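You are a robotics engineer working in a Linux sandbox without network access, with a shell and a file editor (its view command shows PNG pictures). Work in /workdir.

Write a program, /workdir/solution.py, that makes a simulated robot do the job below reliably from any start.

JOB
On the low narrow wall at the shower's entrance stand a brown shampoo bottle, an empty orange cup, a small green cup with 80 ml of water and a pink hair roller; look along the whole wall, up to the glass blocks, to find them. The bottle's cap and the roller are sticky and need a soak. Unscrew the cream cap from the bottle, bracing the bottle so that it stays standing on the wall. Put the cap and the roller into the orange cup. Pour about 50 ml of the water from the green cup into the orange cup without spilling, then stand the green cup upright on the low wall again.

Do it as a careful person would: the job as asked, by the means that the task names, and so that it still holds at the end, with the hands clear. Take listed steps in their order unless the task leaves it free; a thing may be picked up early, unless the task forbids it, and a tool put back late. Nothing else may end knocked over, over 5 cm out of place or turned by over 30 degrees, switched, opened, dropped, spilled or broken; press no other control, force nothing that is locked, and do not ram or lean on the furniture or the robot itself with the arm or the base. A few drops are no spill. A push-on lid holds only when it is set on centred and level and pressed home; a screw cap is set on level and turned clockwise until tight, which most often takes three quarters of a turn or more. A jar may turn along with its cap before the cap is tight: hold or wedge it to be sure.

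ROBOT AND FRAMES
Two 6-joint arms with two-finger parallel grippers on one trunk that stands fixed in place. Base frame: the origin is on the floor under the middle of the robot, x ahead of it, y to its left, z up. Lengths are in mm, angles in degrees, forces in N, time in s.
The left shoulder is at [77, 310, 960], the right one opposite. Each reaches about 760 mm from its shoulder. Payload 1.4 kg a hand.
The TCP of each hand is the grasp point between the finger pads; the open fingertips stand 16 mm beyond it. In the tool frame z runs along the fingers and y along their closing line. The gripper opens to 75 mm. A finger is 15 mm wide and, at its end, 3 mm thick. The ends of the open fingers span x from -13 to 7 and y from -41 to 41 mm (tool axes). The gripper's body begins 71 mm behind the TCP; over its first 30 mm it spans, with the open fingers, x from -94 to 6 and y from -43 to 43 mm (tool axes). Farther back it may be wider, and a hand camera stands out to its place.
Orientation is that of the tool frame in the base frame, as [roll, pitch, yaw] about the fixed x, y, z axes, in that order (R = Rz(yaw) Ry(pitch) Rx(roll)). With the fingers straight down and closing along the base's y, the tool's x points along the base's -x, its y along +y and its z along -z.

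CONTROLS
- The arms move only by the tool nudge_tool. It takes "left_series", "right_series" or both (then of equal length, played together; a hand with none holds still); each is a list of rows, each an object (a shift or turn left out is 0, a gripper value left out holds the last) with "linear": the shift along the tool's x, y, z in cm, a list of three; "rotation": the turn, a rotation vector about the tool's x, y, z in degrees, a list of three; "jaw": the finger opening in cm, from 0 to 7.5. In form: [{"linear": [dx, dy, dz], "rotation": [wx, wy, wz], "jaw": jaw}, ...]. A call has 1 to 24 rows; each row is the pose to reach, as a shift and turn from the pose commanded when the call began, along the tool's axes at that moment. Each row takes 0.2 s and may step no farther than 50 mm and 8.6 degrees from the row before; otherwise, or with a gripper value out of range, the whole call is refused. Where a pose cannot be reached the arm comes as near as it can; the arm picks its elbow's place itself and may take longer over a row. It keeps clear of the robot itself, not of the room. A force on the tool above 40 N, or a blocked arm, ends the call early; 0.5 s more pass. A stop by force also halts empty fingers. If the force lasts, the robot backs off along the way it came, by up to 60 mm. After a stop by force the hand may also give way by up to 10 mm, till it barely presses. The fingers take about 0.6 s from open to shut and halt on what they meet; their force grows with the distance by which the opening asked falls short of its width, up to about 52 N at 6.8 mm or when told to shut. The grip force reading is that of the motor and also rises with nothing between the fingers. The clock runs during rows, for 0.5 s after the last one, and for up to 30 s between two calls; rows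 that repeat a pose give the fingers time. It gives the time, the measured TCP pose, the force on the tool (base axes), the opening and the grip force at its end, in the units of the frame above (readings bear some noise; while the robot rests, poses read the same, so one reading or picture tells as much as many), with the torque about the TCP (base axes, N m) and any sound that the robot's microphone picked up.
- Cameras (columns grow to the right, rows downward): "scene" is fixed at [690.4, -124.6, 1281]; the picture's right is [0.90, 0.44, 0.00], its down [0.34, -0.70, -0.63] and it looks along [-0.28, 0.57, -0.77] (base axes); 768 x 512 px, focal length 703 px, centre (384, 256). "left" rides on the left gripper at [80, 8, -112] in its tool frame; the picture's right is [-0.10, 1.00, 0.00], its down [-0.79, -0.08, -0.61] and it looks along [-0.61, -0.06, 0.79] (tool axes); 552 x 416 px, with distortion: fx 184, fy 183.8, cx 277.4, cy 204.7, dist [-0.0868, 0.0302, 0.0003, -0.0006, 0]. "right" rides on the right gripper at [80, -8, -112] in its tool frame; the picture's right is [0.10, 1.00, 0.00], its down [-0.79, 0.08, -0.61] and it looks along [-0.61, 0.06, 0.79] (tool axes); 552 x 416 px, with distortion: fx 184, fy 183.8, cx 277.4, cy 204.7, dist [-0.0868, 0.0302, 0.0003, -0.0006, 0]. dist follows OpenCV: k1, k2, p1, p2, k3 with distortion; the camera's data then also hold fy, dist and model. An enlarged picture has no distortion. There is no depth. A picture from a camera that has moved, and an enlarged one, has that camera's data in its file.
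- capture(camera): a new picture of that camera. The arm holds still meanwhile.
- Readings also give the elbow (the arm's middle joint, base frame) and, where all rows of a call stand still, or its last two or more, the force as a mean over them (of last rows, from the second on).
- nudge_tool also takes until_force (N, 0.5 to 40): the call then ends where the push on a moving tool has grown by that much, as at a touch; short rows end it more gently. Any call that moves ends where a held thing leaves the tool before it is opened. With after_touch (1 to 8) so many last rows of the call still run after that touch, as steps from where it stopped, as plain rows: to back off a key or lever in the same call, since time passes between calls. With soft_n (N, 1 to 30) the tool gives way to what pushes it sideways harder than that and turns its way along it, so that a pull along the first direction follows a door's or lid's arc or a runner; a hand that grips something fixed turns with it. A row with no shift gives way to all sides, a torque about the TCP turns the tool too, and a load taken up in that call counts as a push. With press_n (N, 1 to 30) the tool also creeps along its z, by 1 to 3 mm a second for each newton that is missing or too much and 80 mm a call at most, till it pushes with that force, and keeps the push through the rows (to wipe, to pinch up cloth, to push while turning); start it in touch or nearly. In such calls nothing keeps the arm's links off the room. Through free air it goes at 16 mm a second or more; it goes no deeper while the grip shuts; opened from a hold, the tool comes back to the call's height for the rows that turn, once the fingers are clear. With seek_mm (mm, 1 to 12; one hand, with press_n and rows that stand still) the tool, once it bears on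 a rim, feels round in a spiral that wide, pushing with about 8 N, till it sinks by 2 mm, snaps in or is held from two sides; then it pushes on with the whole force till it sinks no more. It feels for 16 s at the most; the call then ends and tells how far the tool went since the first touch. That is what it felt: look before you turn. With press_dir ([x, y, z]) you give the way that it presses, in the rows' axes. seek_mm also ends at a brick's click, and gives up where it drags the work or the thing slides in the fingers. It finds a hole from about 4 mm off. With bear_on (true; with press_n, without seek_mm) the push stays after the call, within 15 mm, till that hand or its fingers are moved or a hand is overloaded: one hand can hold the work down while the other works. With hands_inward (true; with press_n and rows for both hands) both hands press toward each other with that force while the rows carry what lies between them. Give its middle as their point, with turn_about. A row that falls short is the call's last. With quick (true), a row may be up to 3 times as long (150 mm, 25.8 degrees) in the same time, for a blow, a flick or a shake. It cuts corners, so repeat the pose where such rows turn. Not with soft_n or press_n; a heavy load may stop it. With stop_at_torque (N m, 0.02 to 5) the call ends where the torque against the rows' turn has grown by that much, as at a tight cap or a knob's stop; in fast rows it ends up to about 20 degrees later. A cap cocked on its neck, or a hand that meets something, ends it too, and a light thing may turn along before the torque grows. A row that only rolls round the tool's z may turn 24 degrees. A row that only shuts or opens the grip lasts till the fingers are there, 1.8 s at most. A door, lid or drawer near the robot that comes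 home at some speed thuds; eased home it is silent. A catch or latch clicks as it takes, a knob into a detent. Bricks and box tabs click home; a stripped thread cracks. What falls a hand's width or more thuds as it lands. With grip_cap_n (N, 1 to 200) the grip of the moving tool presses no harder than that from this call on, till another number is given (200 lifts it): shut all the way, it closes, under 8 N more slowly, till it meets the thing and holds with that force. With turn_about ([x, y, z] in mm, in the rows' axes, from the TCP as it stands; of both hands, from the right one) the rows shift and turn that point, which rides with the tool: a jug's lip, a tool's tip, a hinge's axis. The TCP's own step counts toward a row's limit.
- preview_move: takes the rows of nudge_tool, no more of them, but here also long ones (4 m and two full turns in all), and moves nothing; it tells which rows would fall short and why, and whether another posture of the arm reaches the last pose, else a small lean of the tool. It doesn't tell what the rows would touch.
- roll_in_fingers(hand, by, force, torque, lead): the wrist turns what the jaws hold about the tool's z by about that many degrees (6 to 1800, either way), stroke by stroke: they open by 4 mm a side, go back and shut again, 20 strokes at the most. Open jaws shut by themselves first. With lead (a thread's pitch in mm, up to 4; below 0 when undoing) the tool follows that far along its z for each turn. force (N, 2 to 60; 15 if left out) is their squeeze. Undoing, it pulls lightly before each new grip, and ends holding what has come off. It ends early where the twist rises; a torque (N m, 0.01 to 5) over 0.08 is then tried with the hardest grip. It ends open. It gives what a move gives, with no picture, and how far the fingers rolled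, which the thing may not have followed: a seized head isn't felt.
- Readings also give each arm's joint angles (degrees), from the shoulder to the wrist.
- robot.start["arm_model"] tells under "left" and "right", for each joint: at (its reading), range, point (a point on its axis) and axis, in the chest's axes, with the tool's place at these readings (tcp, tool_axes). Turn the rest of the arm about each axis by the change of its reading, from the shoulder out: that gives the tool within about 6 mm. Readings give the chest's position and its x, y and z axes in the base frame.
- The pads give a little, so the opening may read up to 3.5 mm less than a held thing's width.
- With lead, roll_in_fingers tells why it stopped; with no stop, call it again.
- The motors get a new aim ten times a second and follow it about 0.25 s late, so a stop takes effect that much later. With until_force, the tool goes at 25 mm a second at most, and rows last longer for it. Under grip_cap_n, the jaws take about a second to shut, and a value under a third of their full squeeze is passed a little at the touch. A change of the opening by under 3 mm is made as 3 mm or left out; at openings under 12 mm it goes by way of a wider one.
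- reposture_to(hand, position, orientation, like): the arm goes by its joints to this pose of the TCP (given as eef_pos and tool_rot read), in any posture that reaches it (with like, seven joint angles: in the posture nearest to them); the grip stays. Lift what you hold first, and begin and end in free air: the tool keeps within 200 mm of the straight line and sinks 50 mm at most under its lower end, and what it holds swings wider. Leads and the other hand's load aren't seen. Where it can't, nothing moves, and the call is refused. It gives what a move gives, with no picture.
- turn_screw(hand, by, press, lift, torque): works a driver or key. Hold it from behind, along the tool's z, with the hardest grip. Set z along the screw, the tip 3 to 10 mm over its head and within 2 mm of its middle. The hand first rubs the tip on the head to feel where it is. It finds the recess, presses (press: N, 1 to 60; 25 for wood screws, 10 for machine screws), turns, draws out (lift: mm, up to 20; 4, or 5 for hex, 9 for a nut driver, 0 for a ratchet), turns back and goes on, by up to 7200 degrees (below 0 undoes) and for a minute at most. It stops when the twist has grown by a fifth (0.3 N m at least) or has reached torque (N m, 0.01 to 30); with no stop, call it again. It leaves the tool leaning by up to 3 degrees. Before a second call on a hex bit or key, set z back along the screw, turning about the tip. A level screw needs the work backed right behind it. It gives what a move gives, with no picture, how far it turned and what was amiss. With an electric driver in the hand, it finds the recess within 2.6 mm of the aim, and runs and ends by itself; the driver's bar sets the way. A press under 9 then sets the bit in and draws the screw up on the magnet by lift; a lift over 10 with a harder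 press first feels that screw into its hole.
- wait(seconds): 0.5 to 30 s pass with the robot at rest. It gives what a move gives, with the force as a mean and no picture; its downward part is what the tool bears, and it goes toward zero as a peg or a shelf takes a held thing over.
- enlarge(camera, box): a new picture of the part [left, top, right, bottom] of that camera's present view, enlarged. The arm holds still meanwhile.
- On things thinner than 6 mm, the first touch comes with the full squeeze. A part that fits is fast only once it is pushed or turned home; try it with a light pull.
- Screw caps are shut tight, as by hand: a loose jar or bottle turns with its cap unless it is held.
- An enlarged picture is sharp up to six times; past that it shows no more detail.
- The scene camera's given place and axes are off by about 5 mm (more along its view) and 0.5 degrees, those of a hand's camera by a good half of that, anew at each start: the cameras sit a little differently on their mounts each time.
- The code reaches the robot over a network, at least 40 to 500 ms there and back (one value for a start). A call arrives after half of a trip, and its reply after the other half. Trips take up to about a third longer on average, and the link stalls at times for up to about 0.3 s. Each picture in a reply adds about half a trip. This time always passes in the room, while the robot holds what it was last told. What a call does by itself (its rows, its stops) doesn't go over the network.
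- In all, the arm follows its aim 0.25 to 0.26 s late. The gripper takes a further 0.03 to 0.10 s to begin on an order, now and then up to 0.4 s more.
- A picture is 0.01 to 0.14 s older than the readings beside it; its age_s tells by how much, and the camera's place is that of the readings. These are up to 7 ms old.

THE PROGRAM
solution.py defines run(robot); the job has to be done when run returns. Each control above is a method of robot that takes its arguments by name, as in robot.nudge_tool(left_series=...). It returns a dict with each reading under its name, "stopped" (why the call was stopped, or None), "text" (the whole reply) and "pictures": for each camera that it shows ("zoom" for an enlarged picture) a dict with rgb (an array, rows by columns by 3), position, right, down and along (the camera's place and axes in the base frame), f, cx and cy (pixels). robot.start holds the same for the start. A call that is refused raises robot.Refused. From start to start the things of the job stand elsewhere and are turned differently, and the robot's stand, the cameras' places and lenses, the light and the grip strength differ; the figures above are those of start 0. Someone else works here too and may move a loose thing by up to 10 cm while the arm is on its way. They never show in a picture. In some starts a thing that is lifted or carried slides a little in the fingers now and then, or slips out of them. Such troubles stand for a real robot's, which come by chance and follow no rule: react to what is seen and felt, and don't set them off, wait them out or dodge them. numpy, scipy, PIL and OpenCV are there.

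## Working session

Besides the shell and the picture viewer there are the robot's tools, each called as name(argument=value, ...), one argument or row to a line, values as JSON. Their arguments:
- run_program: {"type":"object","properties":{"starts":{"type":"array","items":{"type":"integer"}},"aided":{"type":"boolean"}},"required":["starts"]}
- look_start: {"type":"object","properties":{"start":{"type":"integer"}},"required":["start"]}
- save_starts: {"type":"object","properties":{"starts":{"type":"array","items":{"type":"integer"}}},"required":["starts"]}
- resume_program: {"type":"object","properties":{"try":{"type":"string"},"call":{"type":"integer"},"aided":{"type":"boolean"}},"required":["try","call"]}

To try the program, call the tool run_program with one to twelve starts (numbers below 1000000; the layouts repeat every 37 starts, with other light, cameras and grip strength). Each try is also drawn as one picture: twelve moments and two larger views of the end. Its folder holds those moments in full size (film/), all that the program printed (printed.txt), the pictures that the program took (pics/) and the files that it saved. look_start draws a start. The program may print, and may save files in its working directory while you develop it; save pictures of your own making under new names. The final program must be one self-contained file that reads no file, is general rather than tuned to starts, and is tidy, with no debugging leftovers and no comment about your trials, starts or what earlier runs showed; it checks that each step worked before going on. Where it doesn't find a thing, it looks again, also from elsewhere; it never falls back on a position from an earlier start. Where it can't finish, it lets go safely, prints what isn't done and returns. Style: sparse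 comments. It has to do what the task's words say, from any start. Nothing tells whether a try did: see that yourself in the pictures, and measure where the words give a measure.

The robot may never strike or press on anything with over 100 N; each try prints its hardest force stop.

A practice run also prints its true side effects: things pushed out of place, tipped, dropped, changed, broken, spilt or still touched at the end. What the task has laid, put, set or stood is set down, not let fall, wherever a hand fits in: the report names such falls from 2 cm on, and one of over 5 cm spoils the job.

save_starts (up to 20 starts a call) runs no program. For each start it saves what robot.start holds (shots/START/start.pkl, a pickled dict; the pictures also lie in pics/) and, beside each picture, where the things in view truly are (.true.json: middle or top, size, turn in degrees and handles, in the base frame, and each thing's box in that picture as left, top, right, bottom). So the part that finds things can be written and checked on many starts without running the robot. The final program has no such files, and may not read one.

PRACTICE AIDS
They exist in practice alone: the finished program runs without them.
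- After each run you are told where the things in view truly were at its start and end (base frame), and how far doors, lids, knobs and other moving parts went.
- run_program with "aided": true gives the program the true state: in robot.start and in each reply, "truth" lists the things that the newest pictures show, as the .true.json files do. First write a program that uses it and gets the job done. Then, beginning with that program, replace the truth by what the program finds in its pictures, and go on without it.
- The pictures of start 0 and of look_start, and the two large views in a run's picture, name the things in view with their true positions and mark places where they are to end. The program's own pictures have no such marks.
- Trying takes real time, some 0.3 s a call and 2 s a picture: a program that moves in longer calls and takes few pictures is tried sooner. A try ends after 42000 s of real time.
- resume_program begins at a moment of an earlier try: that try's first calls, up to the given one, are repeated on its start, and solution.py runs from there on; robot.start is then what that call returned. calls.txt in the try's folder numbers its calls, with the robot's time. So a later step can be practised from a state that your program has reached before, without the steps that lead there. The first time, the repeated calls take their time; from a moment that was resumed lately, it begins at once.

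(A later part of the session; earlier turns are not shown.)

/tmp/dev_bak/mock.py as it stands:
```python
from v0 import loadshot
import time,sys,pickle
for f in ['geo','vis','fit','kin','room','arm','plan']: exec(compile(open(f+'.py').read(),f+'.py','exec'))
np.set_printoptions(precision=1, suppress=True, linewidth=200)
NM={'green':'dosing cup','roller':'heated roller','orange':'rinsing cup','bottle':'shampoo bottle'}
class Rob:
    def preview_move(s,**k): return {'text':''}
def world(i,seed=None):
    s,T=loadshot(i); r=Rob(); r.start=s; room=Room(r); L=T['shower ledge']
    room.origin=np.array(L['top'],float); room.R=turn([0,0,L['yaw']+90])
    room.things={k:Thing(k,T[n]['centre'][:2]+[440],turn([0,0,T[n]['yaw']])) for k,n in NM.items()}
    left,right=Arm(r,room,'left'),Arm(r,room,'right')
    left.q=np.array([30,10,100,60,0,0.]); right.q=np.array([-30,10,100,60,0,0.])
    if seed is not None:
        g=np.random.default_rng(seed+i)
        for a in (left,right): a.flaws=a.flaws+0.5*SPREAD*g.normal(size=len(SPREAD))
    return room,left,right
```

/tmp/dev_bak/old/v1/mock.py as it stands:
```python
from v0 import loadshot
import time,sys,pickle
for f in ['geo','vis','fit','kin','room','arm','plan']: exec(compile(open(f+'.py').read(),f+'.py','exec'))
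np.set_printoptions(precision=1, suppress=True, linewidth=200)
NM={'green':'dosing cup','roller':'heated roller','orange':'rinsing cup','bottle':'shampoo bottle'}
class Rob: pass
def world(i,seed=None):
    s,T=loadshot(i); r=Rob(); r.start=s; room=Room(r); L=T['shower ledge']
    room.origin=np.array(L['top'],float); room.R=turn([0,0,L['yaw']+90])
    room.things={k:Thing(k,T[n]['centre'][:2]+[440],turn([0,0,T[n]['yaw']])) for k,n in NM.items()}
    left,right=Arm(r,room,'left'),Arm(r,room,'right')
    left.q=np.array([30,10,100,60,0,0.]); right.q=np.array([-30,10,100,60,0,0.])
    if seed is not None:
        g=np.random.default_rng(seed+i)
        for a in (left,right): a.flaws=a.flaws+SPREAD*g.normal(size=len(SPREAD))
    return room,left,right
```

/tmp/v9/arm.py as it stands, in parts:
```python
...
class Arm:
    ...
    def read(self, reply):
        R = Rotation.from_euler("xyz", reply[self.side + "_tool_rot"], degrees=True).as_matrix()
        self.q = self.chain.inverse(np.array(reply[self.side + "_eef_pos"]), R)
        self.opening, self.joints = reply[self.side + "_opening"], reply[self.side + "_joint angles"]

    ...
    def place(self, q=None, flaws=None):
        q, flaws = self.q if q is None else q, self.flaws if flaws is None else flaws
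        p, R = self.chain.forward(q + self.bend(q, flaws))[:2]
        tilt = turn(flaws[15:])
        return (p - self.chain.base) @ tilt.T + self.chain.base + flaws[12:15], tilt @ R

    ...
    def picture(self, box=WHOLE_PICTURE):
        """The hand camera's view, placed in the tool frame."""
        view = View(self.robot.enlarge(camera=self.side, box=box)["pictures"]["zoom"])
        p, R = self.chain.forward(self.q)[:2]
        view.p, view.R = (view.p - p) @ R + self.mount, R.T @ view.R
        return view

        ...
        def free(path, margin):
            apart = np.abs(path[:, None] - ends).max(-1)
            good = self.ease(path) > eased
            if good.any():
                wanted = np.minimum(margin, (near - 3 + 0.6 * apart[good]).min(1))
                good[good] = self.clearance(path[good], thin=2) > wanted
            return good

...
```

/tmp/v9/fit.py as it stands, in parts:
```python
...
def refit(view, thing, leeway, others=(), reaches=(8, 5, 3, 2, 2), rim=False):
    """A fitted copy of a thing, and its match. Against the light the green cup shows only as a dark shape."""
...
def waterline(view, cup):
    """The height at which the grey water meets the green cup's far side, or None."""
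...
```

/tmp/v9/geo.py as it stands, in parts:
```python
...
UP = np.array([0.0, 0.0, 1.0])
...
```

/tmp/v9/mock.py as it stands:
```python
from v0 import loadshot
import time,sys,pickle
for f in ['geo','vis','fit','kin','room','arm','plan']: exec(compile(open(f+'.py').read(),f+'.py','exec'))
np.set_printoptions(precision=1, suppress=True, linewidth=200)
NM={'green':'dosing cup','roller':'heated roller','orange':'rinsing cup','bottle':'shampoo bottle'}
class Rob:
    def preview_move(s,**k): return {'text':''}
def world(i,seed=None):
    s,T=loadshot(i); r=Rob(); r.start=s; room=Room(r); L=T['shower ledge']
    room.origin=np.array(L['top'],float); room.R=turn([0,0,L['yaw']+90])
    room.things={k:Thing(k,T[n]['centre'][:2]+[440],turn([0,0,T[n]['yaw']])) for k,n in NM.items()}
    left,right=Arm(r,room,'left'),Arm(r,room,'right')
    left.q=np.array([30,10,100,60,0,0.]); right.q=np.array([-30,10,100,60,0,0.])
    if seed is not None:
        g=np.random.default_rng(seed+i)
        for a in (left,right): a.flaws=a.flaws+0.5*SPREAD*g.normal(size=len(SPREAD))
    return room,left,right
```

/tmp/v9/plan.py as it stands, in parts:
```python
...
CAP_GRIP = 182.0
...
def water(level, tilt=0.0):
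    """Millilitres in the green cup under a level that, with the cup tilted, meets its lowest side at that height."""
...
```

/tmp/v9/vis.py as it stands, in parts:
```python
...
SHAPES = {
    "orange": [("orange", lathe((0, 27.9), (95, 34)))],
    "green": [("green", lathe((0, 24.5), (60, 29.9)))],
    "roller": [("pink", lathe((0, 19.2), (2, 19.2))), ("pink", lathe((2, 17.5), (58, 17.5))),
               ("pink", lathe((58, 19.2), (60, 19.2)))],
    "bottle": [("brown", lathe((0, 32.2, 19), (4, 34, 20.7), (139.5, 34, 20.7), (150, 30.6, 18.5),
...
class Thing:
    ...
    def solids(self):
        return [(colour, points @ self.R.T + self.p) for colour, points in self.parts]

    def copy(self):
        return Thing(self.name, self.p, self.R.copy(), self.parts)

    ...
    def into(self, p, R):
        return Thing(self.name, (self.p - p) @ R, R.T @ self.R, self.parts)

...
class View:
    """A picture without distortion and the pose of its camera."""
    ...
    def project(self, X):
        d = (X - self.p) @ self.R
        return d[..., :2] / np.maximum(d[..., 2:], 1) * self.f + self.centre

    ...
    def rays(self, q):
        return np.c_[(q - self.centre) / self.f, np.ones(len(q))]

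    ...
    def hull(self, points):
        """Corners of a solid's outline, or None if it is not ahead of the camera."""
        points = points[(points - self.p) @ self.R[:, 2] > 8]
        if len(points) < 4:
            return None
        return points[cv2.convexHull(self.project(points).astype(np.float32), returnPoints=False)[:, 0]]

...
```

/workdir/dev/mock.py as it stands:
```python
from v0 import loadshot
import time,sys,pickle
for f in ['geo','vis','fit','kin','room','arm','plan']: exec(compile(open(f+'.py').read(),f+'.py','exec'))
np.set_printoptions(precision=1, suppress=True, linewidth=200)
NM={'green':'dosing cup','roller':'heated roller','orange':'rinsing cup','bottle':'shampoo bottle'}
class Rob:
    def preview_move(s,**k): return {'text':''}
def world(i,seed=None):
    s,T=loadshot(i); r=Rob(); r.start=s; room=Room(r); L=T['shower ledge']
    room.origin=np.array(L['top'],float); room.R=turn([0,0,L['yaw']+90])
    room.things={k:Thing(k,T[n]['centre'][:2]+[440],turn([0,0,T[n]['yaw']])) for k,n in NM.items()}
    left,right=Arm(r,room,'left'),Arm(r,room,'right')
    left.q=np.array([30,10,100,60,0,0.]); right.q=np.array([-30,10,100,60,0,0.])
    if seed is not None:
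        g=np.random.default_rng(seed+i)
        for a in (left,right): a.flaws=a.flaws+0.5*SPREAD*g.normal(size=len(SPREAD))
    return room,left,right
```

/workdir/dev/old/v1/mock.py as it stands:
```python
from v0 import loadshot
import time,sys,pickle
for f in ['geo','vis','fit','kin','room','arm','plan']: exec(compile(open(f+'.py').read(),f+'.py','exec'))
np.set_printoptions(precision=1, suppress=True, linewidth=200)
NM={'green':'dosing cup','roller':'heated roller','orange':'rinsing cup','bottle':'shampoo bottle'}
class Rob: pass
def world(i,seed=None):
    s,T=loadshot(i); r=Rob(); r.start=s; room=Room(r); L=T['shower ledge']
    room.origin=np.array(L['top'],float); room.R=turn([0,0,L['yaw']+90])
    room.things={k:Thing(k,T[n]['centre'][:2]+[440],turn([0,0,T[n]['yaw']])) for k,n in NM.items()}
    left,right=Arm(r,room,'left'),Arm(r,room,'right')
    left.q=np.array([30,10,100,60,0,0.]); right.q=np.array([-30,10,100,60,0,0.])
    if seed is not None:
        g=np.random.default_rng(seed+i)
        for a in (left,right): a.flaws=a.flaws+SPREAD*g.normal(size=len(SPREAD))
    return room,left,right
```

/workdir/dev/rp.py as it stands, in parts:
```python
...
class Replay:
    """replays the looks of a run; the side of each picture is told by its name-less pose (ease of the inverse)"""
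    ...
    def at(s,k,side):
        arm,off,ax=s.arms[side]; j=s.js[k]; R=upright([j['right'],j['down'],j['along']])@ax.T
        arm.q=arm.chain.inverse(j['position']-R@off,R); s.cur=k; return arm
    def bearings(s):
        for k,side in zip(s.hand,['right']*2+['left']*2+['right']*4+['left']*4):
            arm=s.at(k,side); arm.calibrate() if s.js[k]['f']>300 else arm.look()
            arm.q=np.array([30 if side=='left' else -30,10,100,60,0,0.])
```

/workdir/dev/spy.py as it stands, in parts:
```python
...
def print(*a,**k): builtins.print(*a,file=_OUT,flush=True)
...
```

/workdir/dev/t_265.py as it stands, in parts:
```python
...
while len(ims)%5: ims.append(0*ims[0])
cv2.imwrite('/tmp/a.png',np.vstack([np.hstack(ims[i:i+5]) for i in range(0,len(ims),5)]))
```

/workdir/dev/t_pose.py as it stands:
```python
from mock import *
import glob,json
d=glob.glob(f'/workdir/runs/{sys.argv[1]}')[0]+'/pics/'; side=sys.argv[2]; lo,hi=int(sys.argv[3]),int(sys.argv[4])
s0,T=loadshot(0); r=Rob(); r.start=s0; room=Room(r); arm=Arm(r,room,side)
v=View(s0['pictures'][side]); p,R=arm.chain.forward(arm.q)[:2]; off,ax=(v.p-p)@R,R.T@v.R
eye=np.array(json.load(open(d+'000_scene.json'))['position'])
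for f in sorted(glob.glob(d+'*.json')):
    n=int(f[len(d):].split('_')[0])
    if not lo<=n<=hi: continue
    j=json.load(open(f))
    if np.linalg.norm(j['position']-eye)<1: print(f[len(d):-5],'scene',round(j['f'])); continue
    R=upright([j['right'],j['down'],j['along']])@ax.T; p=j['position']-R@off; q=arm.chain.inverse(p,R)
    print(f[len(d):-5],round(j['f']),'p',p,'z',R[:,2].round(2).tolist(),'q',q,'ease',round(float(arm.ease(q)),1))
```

run_program(
  starts=[282,276,301,302,303,304,305,306,307,308,309,310],
  aided=false,
)

```text
start 282: the program ran to its end; ended at 709 s after 429 calls; force stops 0; side effects: none; picture: runs/067_start282/film.png
truly, at the start (base frame, mm): shampoo bottle middle [330.0, 256.0, 521.0], turned 86.0 degrees; shampoo bottle cap middle [330.0, 256.0, 615.0], turned 86.0 degrees; rinsing cup middle [345.0, 49.0, 488.0], turned -46.0 degrees; heated roller middle [324.0, -42.0, 470.0], turned -93.0 degrees; dosing cup middle [341.0, 151.0, 470.0], turned -108.0 degrees; shower ledge top [350.0, 180.0, 440.0], turned 0.0 degrees
truly, at the end (base frame, mm): shampoo bottle middle [349.0, 258.0, 521.0], turned 86.0 degrees; shampoo bottle cap middle [350.0, 59.0, 462.0], turned -24.0 degrees; rinsing cup middle [345.0, 50.0, 488.0], turned -46.0 degrees; heated roller middle [340.0, 44.0, 505.0], turned -84.0 degrees; dosing cup middle [354.0, 137.0, 470.0], turned -109.0 degrees; shower ledge top [350.0, 180.0, 440.0], turned 0.0 degrees
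truly, parts that move: washing machine program dial turns from 0 (shut) to 315 (open) degrees: -0 at the start, -0 to -0 on the way, -0 at the end; washing machine soap drawer slides from 0 (shut) to 200 (open) mm: 0 at the start, 0 to 0 on the way, 0 at the end
Done.

start 276: the program ran to its end; ended at 775 s after 516 calls; force stops 0; side effects: none; picture: runs/067_start276/film.png
truly, at the start (base frame, mm): shampoo bottle middle [628.0, 443.0, 521.0], turned -147.0 degrees; shampoo bottle cap middle [628.0, 443.0, 615.0], turned -147.0 degrees; rinsing cup middle [478.0, 256.0, 488.0], turned -137.0 degrees; heated roller middle [387.0, 164.0, 470.0], turned 106.0 degrees; dosing cup middle [560.0, 327.0, 470.0], turned 125.0 degrees; shower ledge top [516.0, 304.0, 440.0], turned -45.0 degrees; washing machine soap drawer middle [475.0, -326.0, 770.0], slid to 0.0 (shut 0.0, open 200.0); washing machine program dial middle [283.0, -389.0, 776.0], turned to -0.0 degrees (shut 0.0, open 315.0)
truly, at the end (base frame, mm): shampoo bottle middle [624.0, 424.0, 521.0], turned -143.0 degrees; shampoo bottle cap middle [491.0, 262.0, 456.0], turned -101.0 degrees; rinsing cup middle [493.0, 266.0, 488.0], turned -137.0 degrees; heated roller middle [489.0, 262.0, 497.0], turned 119.0 degrees; dosing cup middle [556.0, 337.0, 470.0], turned 122.0 degrees; shower ledge top [516.0, 304.0, 440.0], turned -45.0 degrees; washing machine program dial middle [283.0, -389.0, 776.0], turned to -0.0 degrees (shut 0.0, open 315.0); washing machine soap drawer middle [475.0, -326.0, 770.0], slid to 0.0 (shut 0.0, open 200.0); washing machine power button middle [179.0, -504.0, 760.0], slid to -0.0 (shut 0.0, open 2.0)
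truly, parts that move: washing machine soap drawer slides from 0 (shut) to 200 (open) mm: 0 at the start, 0 to 0 on the way, 0 at the end; washing machine program dial turns from 0 (shut) to 315 (open) degrees: -0 at the start, -0 to -0 on the way, -0 at the end; washing machine power button slides from 0 (shut) to 2 (open) mm: -0 at the start, -0 to -0 on the way, -0 at the end; washing machine start button slides from 0 (shut) to 2 (open) mm: -0 at the start, -0 to -0 on the way, -0 at the end
Blocked: the left arm was stopped: stopped in row 9 (left hand): the held thing left the tool; the commanded pose is now the measured one
Done.

start 301: the program ran to its end; ended at 848 s after 544 calls; force stops 0; side effects: none; picture: runs/067_start301/film.png
truly, at the start (base frame, mm): shampoo bottle middle [342.0, 306.0, 521.0], turned -111.0 degrees; shampoo bottle cap middle [342.0, 306.0, 615.0], turned -111.0 degrees; rinsing cup middle [360.0, 100.0, 488.0], turned -170.0 degrees; heated roller middle [335.0, -57.0, 470.0], turned -66.0 degrees; dosing cup middle [362.0, 215.0, 470.0], turned 175.0 degrees; shower ledge top [350.0, 130.0, 440.0], turned 0.0 degrees
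truly, at the end (base frame, mm): shampoo bottle middle [351.0, 303.0, 521.0], turned -115.0 degrees; shampoo bottle cap middle [370.0, 93.0, 458.0], turned -171.0 degrees; rinsing cup middle [364.0, 98.0, 488.0], turned -172.0 degrees; heated roller middle [356.0, 98.0, 497.0], turned -59.0 degrees; dosing cup middle [365.0, 170.0, 470.0], turned -150.0 degrees; shower ledge top [350.0, 130.0, 440.0], turned 0.0 degrees; washing machine program dial middle [675.0, -525.0, 776.0], turned to -0.0 degrees (shut 0.0, open 315.0)
truly, parts that move: washing machine program dial turns from 0 (shut) to 315 (open) degrees: -0 at the start, -0 to -0 on the way, -0 at the end; washing machine soap drawer slides from 0 (shut) to 200 (open) mm: 0 at the start, 0 to 0 on the way, 0 at the end
Done.

start 302: the program ran to its end; ended at 1141 s after 719 calls; force stops 0; side effects: shampoo ledge/cap on the floor; picture: runs/067_start302/film.png
truly, at the start (base frame, mm): shampoo bottle middle [360.0, 351.0, 521.0], turned -68.0 degrees; shampoo bottle cap middle [360.0, 351.0, 615.0], turned -68.0 degrees; rinsing cup middle [364.0, 169.0, 488.0], turned 88.0 degrees; heated roller middle [338.0, 19.0, 470.0], turned -156.0 degrees; dosing cup middle [350.0, 256.0, 470.0], turned 0.0 degrees; shower ledge top [350.0, 180.0, 440.0], turned 0.0 degrees
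truly, at the end (base frame, mm): shampoo bottle middle [363.0, 350.0, 521.0], turned -72.0 degrees; shampoo bottle cap middle [362.0, 3597.0, 11.0], turned -169.0 degrees; rinsing cup middle [365.0, 166.0, 488.0], turned 89.0 degrees; heated roller middle [338.0, 19.0, 470.0], turned -156.0 degrees; dosing cup middle [363.0, 242.0, 470.0], turned 1.0 degrees; shower ledge top [350.0, 180.0, 440.0], turned 0.0 degrees; washing machine program dial middle [675.0, -475.0, 776.0], turned to -0.0 degrees (shut 0.0, open 315.0)
truly, parts that move: washing machine soap drawer slides from 0 (shut) to 200 (open) mm: 0 at the start, 0 to 0 on the way, 0 at the end; washing machine program dial turns from 0 (shut) to 315 (open) degrees: -0 at the start, -0 to -0 on the way, -0 at the end
Trouble: the bottle does not show where it was
Blocked: the left arm was stopped: stopped in row 3 (left hand): the held thing left the tool; the commanded pose is now the measured one
Trouble: the fingers did not close on the cap
Blocked: the left arm was stopped: stopped in row 3 (left hand): the held thing left the tool; the commanded pose is now the measured one
Blocked: the left arm was stopped: stopped in row 1 (left hand): the held thing left the tool; the commanded pose is now the measured one
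Trouble: the fingers did not close on the cap
Not done: unscrew the cap and put it into the orange cup; put the roller into the orange cup; pour the water and stand the green cup down

start 303: the program ran to its end; ended at 1029 s after 573 calls; force stops 0; side effects: none; picture: runs/067_start303/film.png
truly, at the start (base frame, mm): shampoo bottle middle [345.0, 291.0, 521.0], turned -159.0 degrees; shampoo bottle cap middle [345.0, 291.0, 615.0], turned -159.0 degrees; rinsing cup middle [335.0, 117.0, 488.0], turned -180.0 degrees; heated roller middle [329.0, -98.0, 470.0], turned 76.0 degrees; dosing cup middle [362.0, 201.0, 470.0], turned -72.0 degrees; shower ledge top [350.0, 130.0, 440.0], turned 0.0 degrees
truly, at the end (base frame, mm): shampoo bottle middle [346.0, 293.0, 521.0], turned -152.0 degrees; shampoo bottle cap middle [356.0, 118.0, 458.0], turned 120.0 degrees; rinsing cup middle [347.0, 118.0, 488.0], turned 180.0 degrees; heated roller middle [341.0, 121.0, 497.0], turned 91.0 degrees; dosing cup middle [360.0, 190.0, 470.0], turned -34.0 degrees; shower ledge top [350.0, 130.0, 440.0], turned 0.0 degrees
truly, parts that move: washing machine soap drawer slides from 0 (shut) to 200 (open) mm: 0 at the start, 0 to 0 on the way, 0 at the end; washing machine program dial turns from 0 (shut) to 315 (open) degrees: -0 at the start, -0 to -0 on the way, -0 at the end
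Done.

start 304: the program ran to its end; ended at 960 s after 562 calls; force stops 0; side effects: none; picture: runs/067_start304/film.png
truly, at the start (base frame, mm): shampoo bottle middle [351.0, 337.0, 521.0], turned 143.0 degrees; shampoo bottle cap middle [351.0, 337.0, 615.0], turned 143.0 degrees; rinsing cup middle [344.0, 157.0, 488.0], turned -66.0 degrees; heated roller middle [351.0, 62.0, 470.0], turned -4.0 degrees; dosing cup middle [350.0, 245.0, 470.0], turned 0.0 degrees; shower ledge top [350.0, 180.0, 440.0], turned 0.0 degrees
truly, at the end (base frame, mm): shampoo bottle middle [360.0, 335.0, 521.0], turned 142.0 degrees; shampoo bottle cap middle [359.0, 152.0, 457.0], turned -10.0 degrees; rinsing cup middle [351.0, 155.0, 488.0], turned -67.0 degrees; heated roller middle [346.0, 161.0, 497.0], turned 7.0 degrees; dosing cup middle [359.0, 232.0, 470.0], turned 0.0 degrees; shower ledge top [350.0, 180.0, 440.0], turned 0.0 degrees
truly, parts that move: washing machine soap drawer slides from 0 (shut) to 200 (open) mm: 0 at the start, 0 to 0 on the way, 0 at the end; washing machine program dial turns from 0 (shut) to 315 (open) degrees: -0 at the start, -0 to -0 on the way, -0 at the end
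Done.

start 305: the program ran to its end; ended at 911 s after 602 calls; force stops 0; side effects: none; picture: runs/067_start305/film.png
truly, at the start (base frame, mm): shampoo bottle middle [339.0, 387.0, 521.0], turned -109.0 degrees; shampoo bottle cap middle [339.0, 387.0, 615.0], turned -109.0 degrees; rinsing cup middle [350.0, 146.0, 488.0], turned 0.0 degrees; heated roller middle [366.0, 54.0, 470.0], turned 143.0 degrees; dosing cup middle [345.0, 232.0, 470.0], turned 30.0 degrees; shower ledge top [350.0, 180.0, 440.0], turned 0.0 degrees
truly, at the end (base frame, mm): shampoo bottle middle [345.0, 368.0, 521.0], turned -108.0 degrees; shampoo bottle cap middle [344.0, 139.0, 458.0], turned 176.0 degrees; rinsing cup middle [349.0, 145.0, 488.0], turned 1.0 degrees; heated roller middle [355.0, 147.0, 497.0], turned 156.0 degrees; dosing cup middle [366.0, 219.0, 470.0], turned 29.0 degrees; shower ledge top [350.0, 180.0, 440.0], turned 0.0 degrees; washing machine program dial middle [675.0, -475.0, 776.0], turned to -0.0 degrees (shut 0.0, open 315.0)
truly, parts that move: washing machine program dial turns from 0 (shut) to 315 (open) degrees: -0 at the start, -0 to -0 on the way, -0 at the end; washing machine soap drawer slides from 0 (shut) to 200 (open) mm: 0 at the start, 0 to 0 on the way, 0 at the end
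Done.

start 306: the program ran to its end; ended at 782 s after 487 calls; force stops 0; side effects: none; picture: runs/067_start306/film.png
truly, at the start (base frame, mm): shampoo bottle middle [353.0, 342.0, 521.0], turned 92.0 degrees; shampoo bottle cap middle [353.0, 342.0, 615.0], turned 92.0 degrees; rinsing cup middle [349.0, 119.0, 488.0], turned 168.0 degrees; heated roller middle [356.0, -48.0, 470.0], turned 82.0 degrees; dosing cup middle [352.0, 236.0, 470.0], turned 83.0 degrees; shower ledge top [350.0, 180.0, 440.0], turned 0.0 degrees
truly, at the end (base frame, mm): shampoo bottle middle [357.0, 334.0, 521.0], turned 92.0 degrees; shampoo bottle cap middle [363.0, 86.0, 458.0], turned -36.0 degrees; rinsing cup middle [363.0, 94.0, 488.0], turned 167.0 degrees; heated roller middle [365.0, 100.0, 497.0], turned 126.0 degrees; dosing cup middle [363.0, 170.0, 470.0], turned 160.0 degrees; shower ledge top [350.0, 180.0, 440.0], turned 0.0 degrees
truly, parts that move: washing machine soap drawer slides from 0 (shut) to 200 (open) mm: 0 at the start, 0 to 0 on the way, 0 at the end; washing machine program dial turns from 0 (shut) to 315 (open) degrees: -0 at the start, -0 to -0 on the way, -0 at the end
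Done.

start 307: the program ran to its end; ended at 876 s after 612 calls; force stops 0; side effects: none; picture: runs/067_start307/film.png
truly, at the start (base frame, mm): shampoo bottle middle [343.0, 375.0, 521.0], turned 110.0 degrees; shampoo bottle cap middle [343.0, 375.0, 615.0], turned 110.0 degrees; rinsing cup middle [348.0, 151.0, 488.0], turned 3.0 degrees; heated roller middle [370.0, 48.0, 470.0], turned 174.0 degrees; dosing cup middle [339.0, 238.0, 470.0], turned -20.0 degrees; shower ledge top [350.0, 180.0, 440.0], turned 0.0 degrees
truly, at the end (base frame, mm): shampoo bottle middle [349.0, 374.0, 521.0], turned 114.0 degrees; shampoo bottle cap middle [358.0, 147.0, 458.0], turned -53.0 degrees; rinsing cup middle [353.0, 154.0, 488.0], turned 2.0 degrees; heated roller middle [349.0, 159.0, 497.0], turned 180.0 degrees; dosing cup middle [362.0, 227.0, 470.0], turned 23.0 degrees; shower ledge top [350.0, 180.0, 440.0], turned 0.0 degrees
truly, parts that move: washing machine soap drawer slides from 0 (shut) to 200 (open) mm: 0 at the start, 0 to 0 on the way, 0 at the end; washing machine program dial turns from 0 (shut) to 315 (open) degrees: -0 at the start, -0 to -0 on the way, -0 at the end
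Trouble: moved: roller
Done.

start 308: the program ran to its end; ended at 846 s after 556 calls; force stops 0; side effects: none; picture: runs/067_start308/film.png
truly, at the start (base frame, mm): shampoo bottle middle [346.0, 334.0, 521.0], turned 3.0 degrees; shampoo bottle cap middle [346.0, 334.0, 615.0], turned 3.0 degrees; rinsing cup middle [350.0, 133.0, 488.0], turned 0.0 degrees; heated roller middle [365.0, 55.0, 470.0], turned 100.0 degrees; dosing cup middle [362.0, 258.0, 470.0], turned -12.0 degrees; shower ledge top [350.0, 180.0, 440.0], turned 0.0 degrees
truly, at the end (base frame, mm): shampoo bottle middle [350.0, 333.0, 521.0], turned 2.0 degrees; shampoo bottle cap middle [360.0, 126.0, 458.0], turned -12.0 degrees; rinsing cup middle [354.0, 132.0, 488.0], turned 1.0 degrees; heated roller middle [351.0, 139.0, 497.0], turned 100.0 degrees; dosing cup middle [362.0, 207.0, 470.0], turned 29.0 degrees; shower ledge top [350.0, 180.0, 440.0], turned 0.0 degrees
truly, parts that move: washing machine soap drawer slides from 0 (shut) to 200 (open) mm: 0 at the start, 0 to 0 on the way, 0 at the end; washing machine program dial turns from 0 (shut) to 315 (open) degrees: -0 at the start, -0 to -0 on the way, -0 at the end
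Done.

start 309: the program ran to its end; ended at 939 s after 615 calls; force stops 0; side effects: none; picture: runs/067_start309/film.png
truly, at the start (base frame, mm): shampoo bottle middle [289.0, 289.0, 521.0], turned -109.0 degrees; shampoo bottle cap middle [289.0, 289.0, 615.0], turned -109.0 degrees; rinsing cup middle [300.0, 53.0, 488.0], turned 0.0 degrees; heated roller middle [297.0, -37.0, 470.0], turned -23.0 degrees; dosing cup middle [304.0, 192.0, 470.0], turned 83.0 degrees; shower ledge top [300.0, 180.0, 440.0], turned 0.0 degrees
truly, at the end (base frame, mm): shampoo bottle middle [301.0, 290.0, 521.0], turned -111.0 degrees; shampoo bottle cap middle [307.0, 38.0, 457.0], turned 158.0 degrees; rinsing cup middle [311.0, 46.0, 488.0], turned -1.0 degrees; heated roller middle [317.0, 51.0, 497.0], turned -11.0 degrees; dosing cup middle [311.0, 134.0, 470.0], turned 161.0 degrees; shower ledge top [300.0, 180.0, 440.0], turned 0.0 degrees; washing machine program dial middle [625.0, -475.0, 776.0], turned to -0.0 degrees (shut 0.0, open 315.0); washing machine soap drawer middle [716.0, -294.0, 770.0], slid to 0.0 (shut 0.0, open 200.0)
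truly, parts that move: washing machine soap drawer slides from 0 (shut) to 200 (open) mm: 0 at the start, 0 to 0 on the way, 0 at the end; washing machine program dial turns from 0 (shut) to 315 (open) degrees: -0 at the start, -0 to -0 on the way, -0 at the end; washing machine power button slides from 0 (shut) to 2 (open) mm: -0 at the start, -0 to -0 on the way, -0 at the end
Blocked: something holds the left arm back
Done.

start 310: the program ran to its end; ended at 596 s after 383 calls; force stops 0; side effects: none; picture: runs/067_start310/film.png
truly, at the start (base frame, mm): shampoo bottle middle [369.0, 398.0, 521.0], turned -87.0 degrees; shampoo bottle cap middle [369.0, 398.0, 615.0], turned -87.0 degrees; rinsing cup middle [354.0, 100.0, 488.0], turned 102.0 degrees; heated roller middle [352.0, 26.0, 470.0], turned 1.0 degrees; dosing cup middle [345.0, 196.0, 470.0], turned -174.0 degrees; shower ledge top [350.0, 230.0, 440.0], turned 0.0 degrees
truly, at the end (base frame, mm): shampoo bottle middle [363.0, 398.0, 521.0], turned -89.0 degrees; shampoo bottle cap middle [346.0, 100.0, 458.0], turned 164.0 degrees; rinsing cup middle [354.0, 100.0, 488.0], turned 102.0 degrees; heated roller middle [358.0, 105.0, 498.0], turned 17.0 degrees; dosing cup middle [364.0, 199.0, 470.0], turned -130.0 degrees; shower ledge top [350.0, 230.0, 440.0], turned 0.0 degrees; washing machine program dial middle [675.0, -425.0, 776.0], turned to -0.0 degrees (shut 0.0, open 315.0)
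truly, parts that move: washing machine program dial turns from 0 (shut) to 315 (open) degrees: -0 at the start, -0 to -0 on the way, -0 at the end; washing machine soap drawer slides from 0 (shut) to 200 (open) mm: 0 at the start, 0 to 0 on the way, 0 at the end; washing machine power button slides from 0 (shut) to 2 (open) mm: -0 at the start, -0 to -0 on the way, -0 at the end
Done.
```

```bash
cd /workdir/dev && python3 pours.py 067; awk '$2>440' ../runs/067_start302/calls.txt | cut -c1-90 | grep -n "wait\|stop" | head -20; ls ../runs/067_start302/film
```

```text
067_start276 [np.float64(62.6), np.float64(12.0)] 50.6
067_start282 [np.float64(62.1), np.float64(12.0)] 50.1
067_start301 [np.float64(63.1), np.float64(14.0)] 49.1
067_start302 [] False
067_start303 [np.float64(63.6), None] None
067_start304 [np.float64(60.2), np.float64(9.6)] 50.6
067_start305 [np.float64(61.1), np.float64(10.8)] 50.3
067_start306 [np.float64(62.1), np.float64(10.4)] 51.7
067_start307 [np.float64(63.1), None] None
067_start308 [np.float64(63.1), None] None
067_start309 [np.float64(62.1), np.float64(8.1)] 54.0
067_start310 [np.float64(60.6), np.float64(8.8)] 51.8
10:296 461.1 s wait
76:362 572.0 s wait
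143:429 684.3 s wait
208:494 792.0 s wait
272:558 896.5 s wait
00_0s.png
01_27s.png
02_86s.png
03_127s.png
04_181s.png
05_280s.png
06_391s.png
07_598s.png
08_701s.png
09_821s.png
10_1012s.png
11_1141s.png
```

View /tmp/q.png

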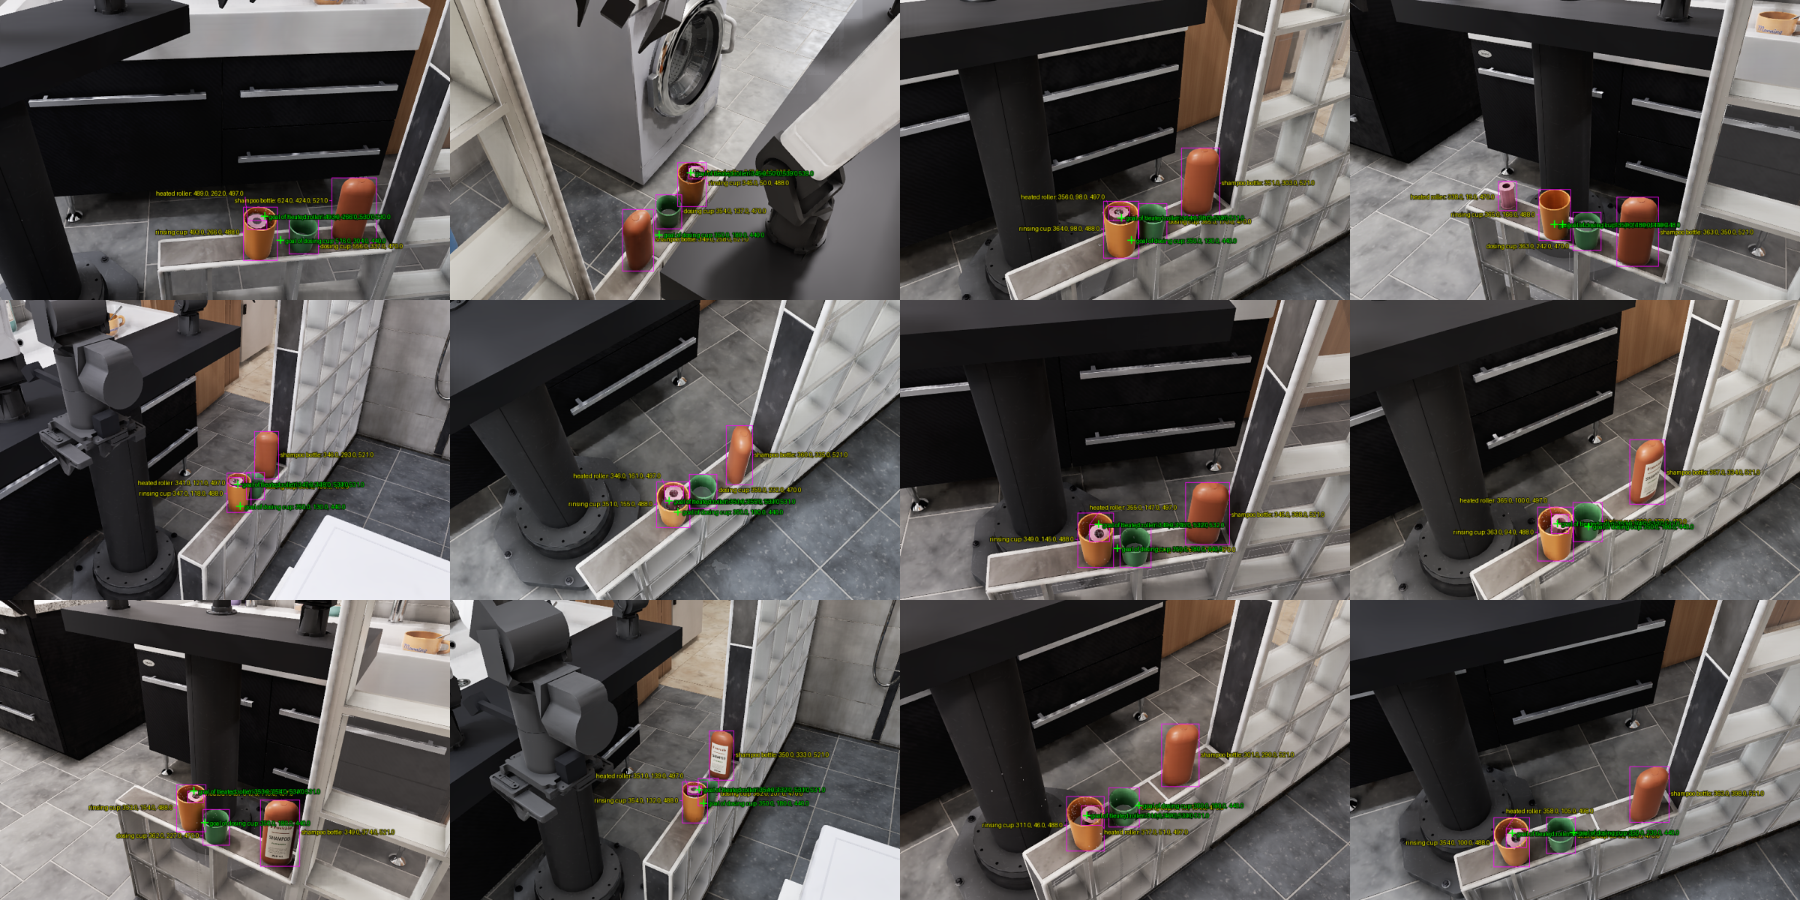

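View /tmp/p.png

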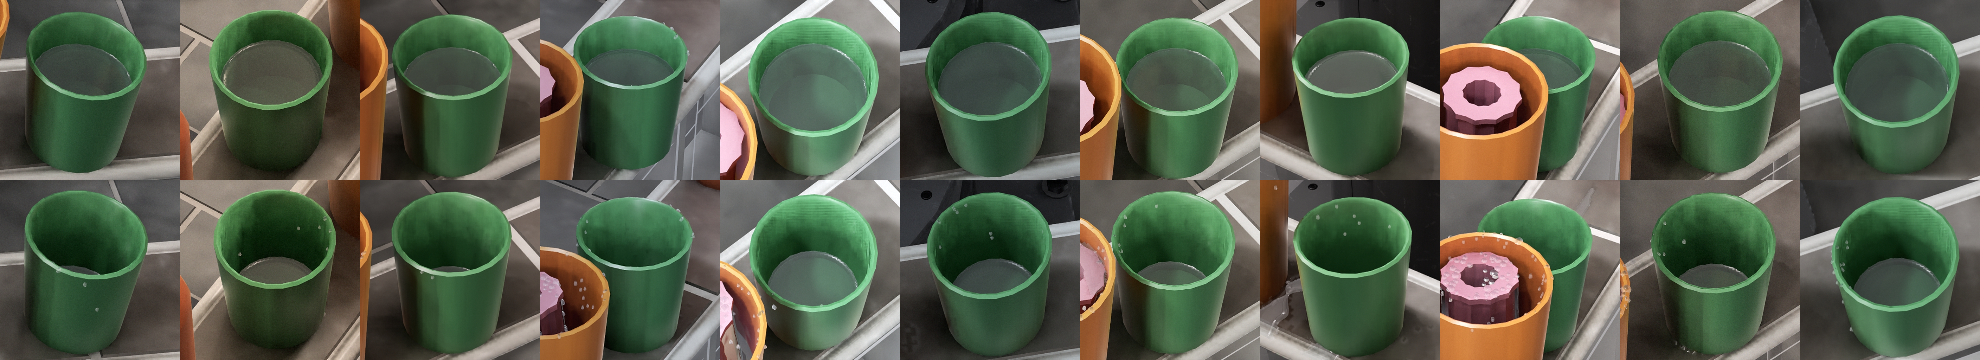

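```bash
cd /workdir/dev && cat > pours2.py <<'P'
import sys,glob,json
for f in ['geo','vis','fit','kin','room','arm','plan']: exec(compile(open(f+'.py').read(),f+'.py','exec'))
def load(f):
    j=json.load(open(f[:-3]+'json')); j['rgb']=cv2.imread(f)[...,::-1]; return View(j)
ims=[]
for run in sys.argv[1:]:
    d=glob.glob(f'/workdir/runs/{run}')[0]; eye=np.array(json.load(open(d+'/pics/000_scene.json'))['position']); out=[]
    fs=[f for f in sorted(glob.glob(d+'/pics/*zoom.png'),key=lambda f:int(f.split('/')[-1].split('_')[0]))]
    js=[json.load(open(f[:-3]+'json')) for f in fs]
    first=next(i for i,j in enumerate(js) if np.linalg.norm(j['position']-eye)<1 and j['f']>3500)
    for f,j in list(zip(fs,js))[first:]:
        if np.linalg.norm(j['position']-eye)>1 and j['f']>400:
            v=load(f); h,w=v.free.shape; r=v.R@v.rays(np.array([[w/2,h/2]]))[0]; p=v.p+r*(470-v.p[2])/r[2]-30*UP
            c=Thing('green',p); c,m=refit(v,c,[12,12,12,3,3,0],(),(12,8,5,3,2,1,1),rim=True); l=waterline(v,c)
            out.append((l and round(float(water(l)),1),round(m.share,2))); ims.append(cv2.resize(cv2.imread(f),(400,300)))
    print(run,out)
cv2.imwrite('/tmp/p.png',np.hstack(ims))
P
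python3 pours2.py 067_start303 067_start307 067_start308
cat > t_cap.py <<'P'
from rp import *
r=Replay(sys.argv[1]); side=sys.argv[2]; lo,hi=int(sys.argv[3]),int(sys.argv[4]); r.bearings()
print(r.left.mount,r.right.mount)
ims=[]; last=None
for k in [k for k in r.hand if lo<k<hi]:
    arm=r.at(k,side); view=arm.picture(); p,R=arm.place()
    if R[2,2]>-0.9 or abs(p[2]-630)>22 or r.js[k]['f']>300: continue
    b0=Thing('bottle',p-CAP_GRIP*UP,parts=SHAPES['bottle'][1:]).into(p,R)
    print(k,'p',p,'pitch',round(np.degrees(np.arctan2(-R[2,2],-R[2,0])),1),arm.q)
    im=view.raw[...,::-1].copy(); S=5; im=cv2.resize(im,None,fx=S,fy=S,interpolation=cv2.INTER_CUBIC)
    cv2.polylines(im,[((view.project(view.hull(b0.solids()[0][1]))+.5)*S).round().astype(np.int32)],True,(0,0,255),1)
    im=im[130*S:260*S,215*S:340*S]; cv2.putText(im,str(k),(4,40),0,1.4,(0,0,255),2); ims.append(cv2.resize(im,(312,325)))
ims=ims[:24]
while len(ims)%6: ims.append(0*ims[0])
cv2.imwrite('/tmp/a.png',np.vstack([np.hstack(ims[i:i+6]) for i in range(0,len(ims),6)]))
P
python3 t_cap.py 067_start302 left 250 750; grep -n wait ../runs/067_start302/calls.txt
```

```text
067_start303 [(14.0, 0.72)]
067_start307 [(9.6, 0.72)]
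067_start308 [(12.8, 0.71)]
[-0.8  3.5  1.2] [-1.5  1.9  1.9]
308 p [348.8 252.7 641.2] pitch 100.4 [  0.2  59.5 108.8  19.4  -9.3 -41.1]
312 p [345.4 249.1 616.8] pitch 100.3 [ -0.5  64.  107.7  15.9  -9.4 -41.4]
324 p [348.7 251.7 610.1] pitch 100.0 [  0.1  65.4 106.7  15.1  -9.3 -41.7]
333 p [348.8 252.1 611.4] pitch 100.1 [  0.2  65.1 106.8  15.3  -9.3 -42. ]
400 p [355.4 250.6 638.6] pitch 100.2 [ -0.1  60.6 106.9  20.1  -9.3 -41.3]
402 p [351.8 245.7 614. ] pitch 100.5 [ -1.   65.3 105.2  17.2  -9.5 -42. ]
467 p [354.3 248.  636.2] pitch 100.3 [ -0.6  61.  106.8  19.8  -9.3 -41.6]
471 p [352.3 246.3 612.4] pitch 100.4 [ -0.8  65.5 105.2  16.9  -9.5 -42.1]
536 p [359.6 251.2 635.6] pitch 99.8 [ -1.8  62.3 103.   22.9  -7.8 -32.7]
540 p [354.4 249.8 611.1] pitch 100.3 [ -1.8  66.8 101.8  20.   -8.2 -33.1]
597 p [356.5 244.7 635.8] pitch 100.2 [ -2.7  62.2 103.4  22.8  -8.2 -33.8]
603 p [355.9 242.5 614.2] pitch 99.8 [ -3.   66.  102.2  19.7  -8.3 -34.4]
213:213 315.3 s wait
296:296 461.1 s wait
362:362 572.0 s wait
429:429 684.3 s wait
494:494 792.0 s wait
558:558 896.5 s wait
```

View /tmp/p.png

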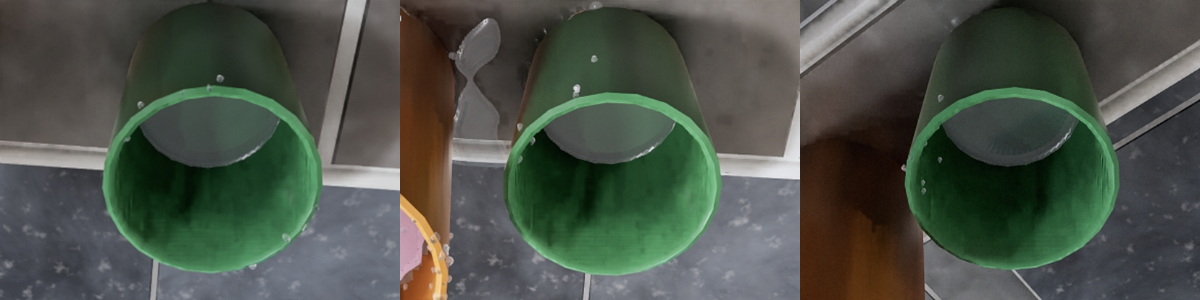

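View /tmp/a.png

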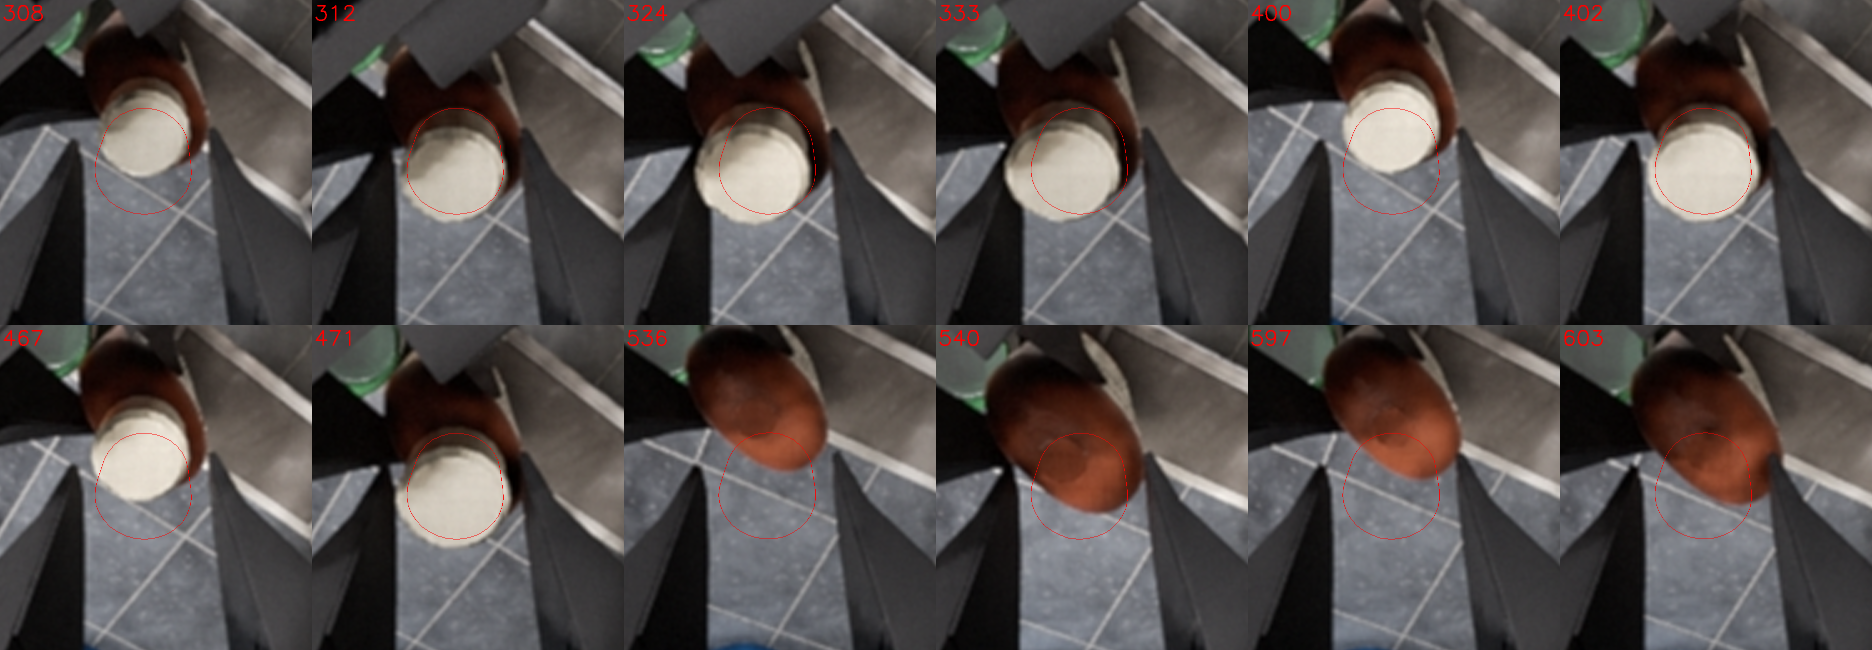

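```bash
cd /workdir/dev && awk '$1>=262 && $1<=298' ../runs/067_start302/calls.txt | tr '\n' ';'; echo; awk '$1>=350 && $1<=364' ../runs/067_start302/calls.txt | tr '\n' ';'; echo;  awk '$1>=416 && $1<=432' ../runs/067_start302/calls.txt | tr '\n' ';'; echo; awk '$1>=482 && $1<=496' ../runs/067_start302/calls.txt | tr '\n' ';'; echo; python3 t_pose.py 067_start302 right 270 300 | cut -c1-150;  python3 - <<'P'
import cv2,numpy as np,glob
d='/workdir/runs/067_start302/pics/'
ims=[]
ks=sorted(int(f[len(d):].split('_')[0]) for f in glob.glob(d+'*zoom.png'))
print([k for k in ks if 270<k<500])
sel=[k for k in ks if 290<k<345 or 400<k<415 or 469<k<495]
for k in sel[:20]:
    im=cv2.resize(cv2.imread(d+'%03d_zoom.png'%k),(512,360)); cv2.putText(im,str(k),(4,20),0,0.7,(0,0,255),2); ims.append(im)
while len(ims)%4: ims.append(0*ims[0])
cv2.imwrite('/tmp/a.png',np.vstack([np.hstack(ims[i:i+4]) for i in range(0,len(ims),4)]))
P
```

```text
262 398.3 s enlarge;263 399.0 s preview_move;264 400.9 s nudge_tool;265 401.1 s enlarge;266 402.7 s nudge_tool;267 402.9 s enlarge;268 405.4 s nudge_tool;269 406.4 s nudge_tool;270 406.6 s enlarge;271 408.9 s nudge_tool;272 410.0 s nudge_tool;273 411.1 s nudge_tool;274 411.2 s enlarge;275 412.9 s nudge_tool;276 414.0 s nudge_tool;277 415.5 s nudge_tool;278 418.9 s nudge_tool;279 422.4 s nudge_tool;280 424.8 s nudge_tool;281 427.1 s nudge_tool;282 428.5 s nudge_tool;283 433.4 s nudge_tool;284 433.6 s enlarge;285 435.2 s nudge_tool;286 436.8 s nudge_tool;287 440.5 s nudge_tool;288 444.0 s nudge_tool;289 446.4 s nudge_tool;290 448.7 s nudge_tool;291 450.2 s nudge_tool;292 454.9 s nudge_tool;293 455.0 s enlarge;294 456.7 s nudge_tool;295 459.4 s nudge_tool;296 461.1 s wait;297 461.3 s enlarge;298 464.5 s nudge_tool;
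350 556.1 s enlarge;351 558.6 s nudge_tool;352 559.7 s nudge_tool;353 560.8 s nudge_tool;354 561.9 s nudge_tool;355 563.0 s nudge_tool;356 563.1 s enlarge;357 565.4 s nudge_tool;358 565.5 s enlarge;359 567.2 s nudge_tool;360 568.3 s nudge_tool;361 570.3 s nudge_tool;362 572.0 s wait;363 572.1 s enlarge;364 575.8 s nudge_tool;
416 666.7 s enlarge;417 669.2 s nudge_tool;418 670.3 s nudge_tool;419 670.5 s enlarge;420 672.8 s nudge_tool;421 673.9 s nudge_tool;422 675.0 s nudge_tool;423 675.2 s enlarge;424 676.8 s nudge_tool;425 677.9 s nudge_tool;426 679.0 s nudge_tool;427 680.1 s nudge_tool;428 682.6 s nudge_tool;429 684.3 s wait;430 684.5 s enlarge;431 687.6 s nudge_tool;432 689.2 s nudge_tool;
482 776.7 s enlarge;483 779.2 s nudge_tool;484 780.3 s nudge_tool;485 780.5 s enlarge;486 782.7 s nudge_tool;487 783.8 s nudge_tool;488 784.9 s nudge_tool;489 785.0 s enlarge;490 786.6 s nudge_tool;491 787.7 s nudge_tool;492 788.8 s nudge_tool;493 790.3 s nudge_tool;494 792.0 s wait;495 792.2 s enlarge;496 795.3 s nudge_tool;
270_zoom scene 1025
271_zoom 173 p [325.5 188.  671.5] z [0.21, 0.7, -0.68] q [ 59.1  65.6  91.  -22.8  10.2  -8.2] ease 30.1
274_zoom scene 1025
279_zoom 173 p [323.1 188.6 608.4] z [0.21, 0.7, -0.68] q [ 59.4  77.2  84.2 -27.5   9.8  -7.9] ease 28.7
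283_zoom 173 p [330.6 205.3 584.5] z [0.26, 0.82, -0.51] q [ 58.8  87.1  81.1 -46.8  11.9  -5.8] ease 25.5
287_zoom 173 p [337.5 229.3 573.9] z [0.28, 0.89, -0.35] q [ 59.1  97.2  70.9 -57.1  12.8  -3.6] ease 11.1
299_zoom scene 1025
300_zoom 173 p [358.6 251.6 713. ] z [-0.13, -0.16, -0.98] q [59.2 91.7 13.8 86.4  1.6 28.5] ease -21.0
[271, 274, 279, 283, 287, 299, 300, 303, 305, 308, 312, 324, 333, 338, 354, 360, 361, 364, 366, 370, 375, 388, 389, 392, 394, 400, 402, 408, 424, 429, 430, 433, 436, 441, 447, 457, 458, 462, 464, 467, 471, 478, 494, 499]
```

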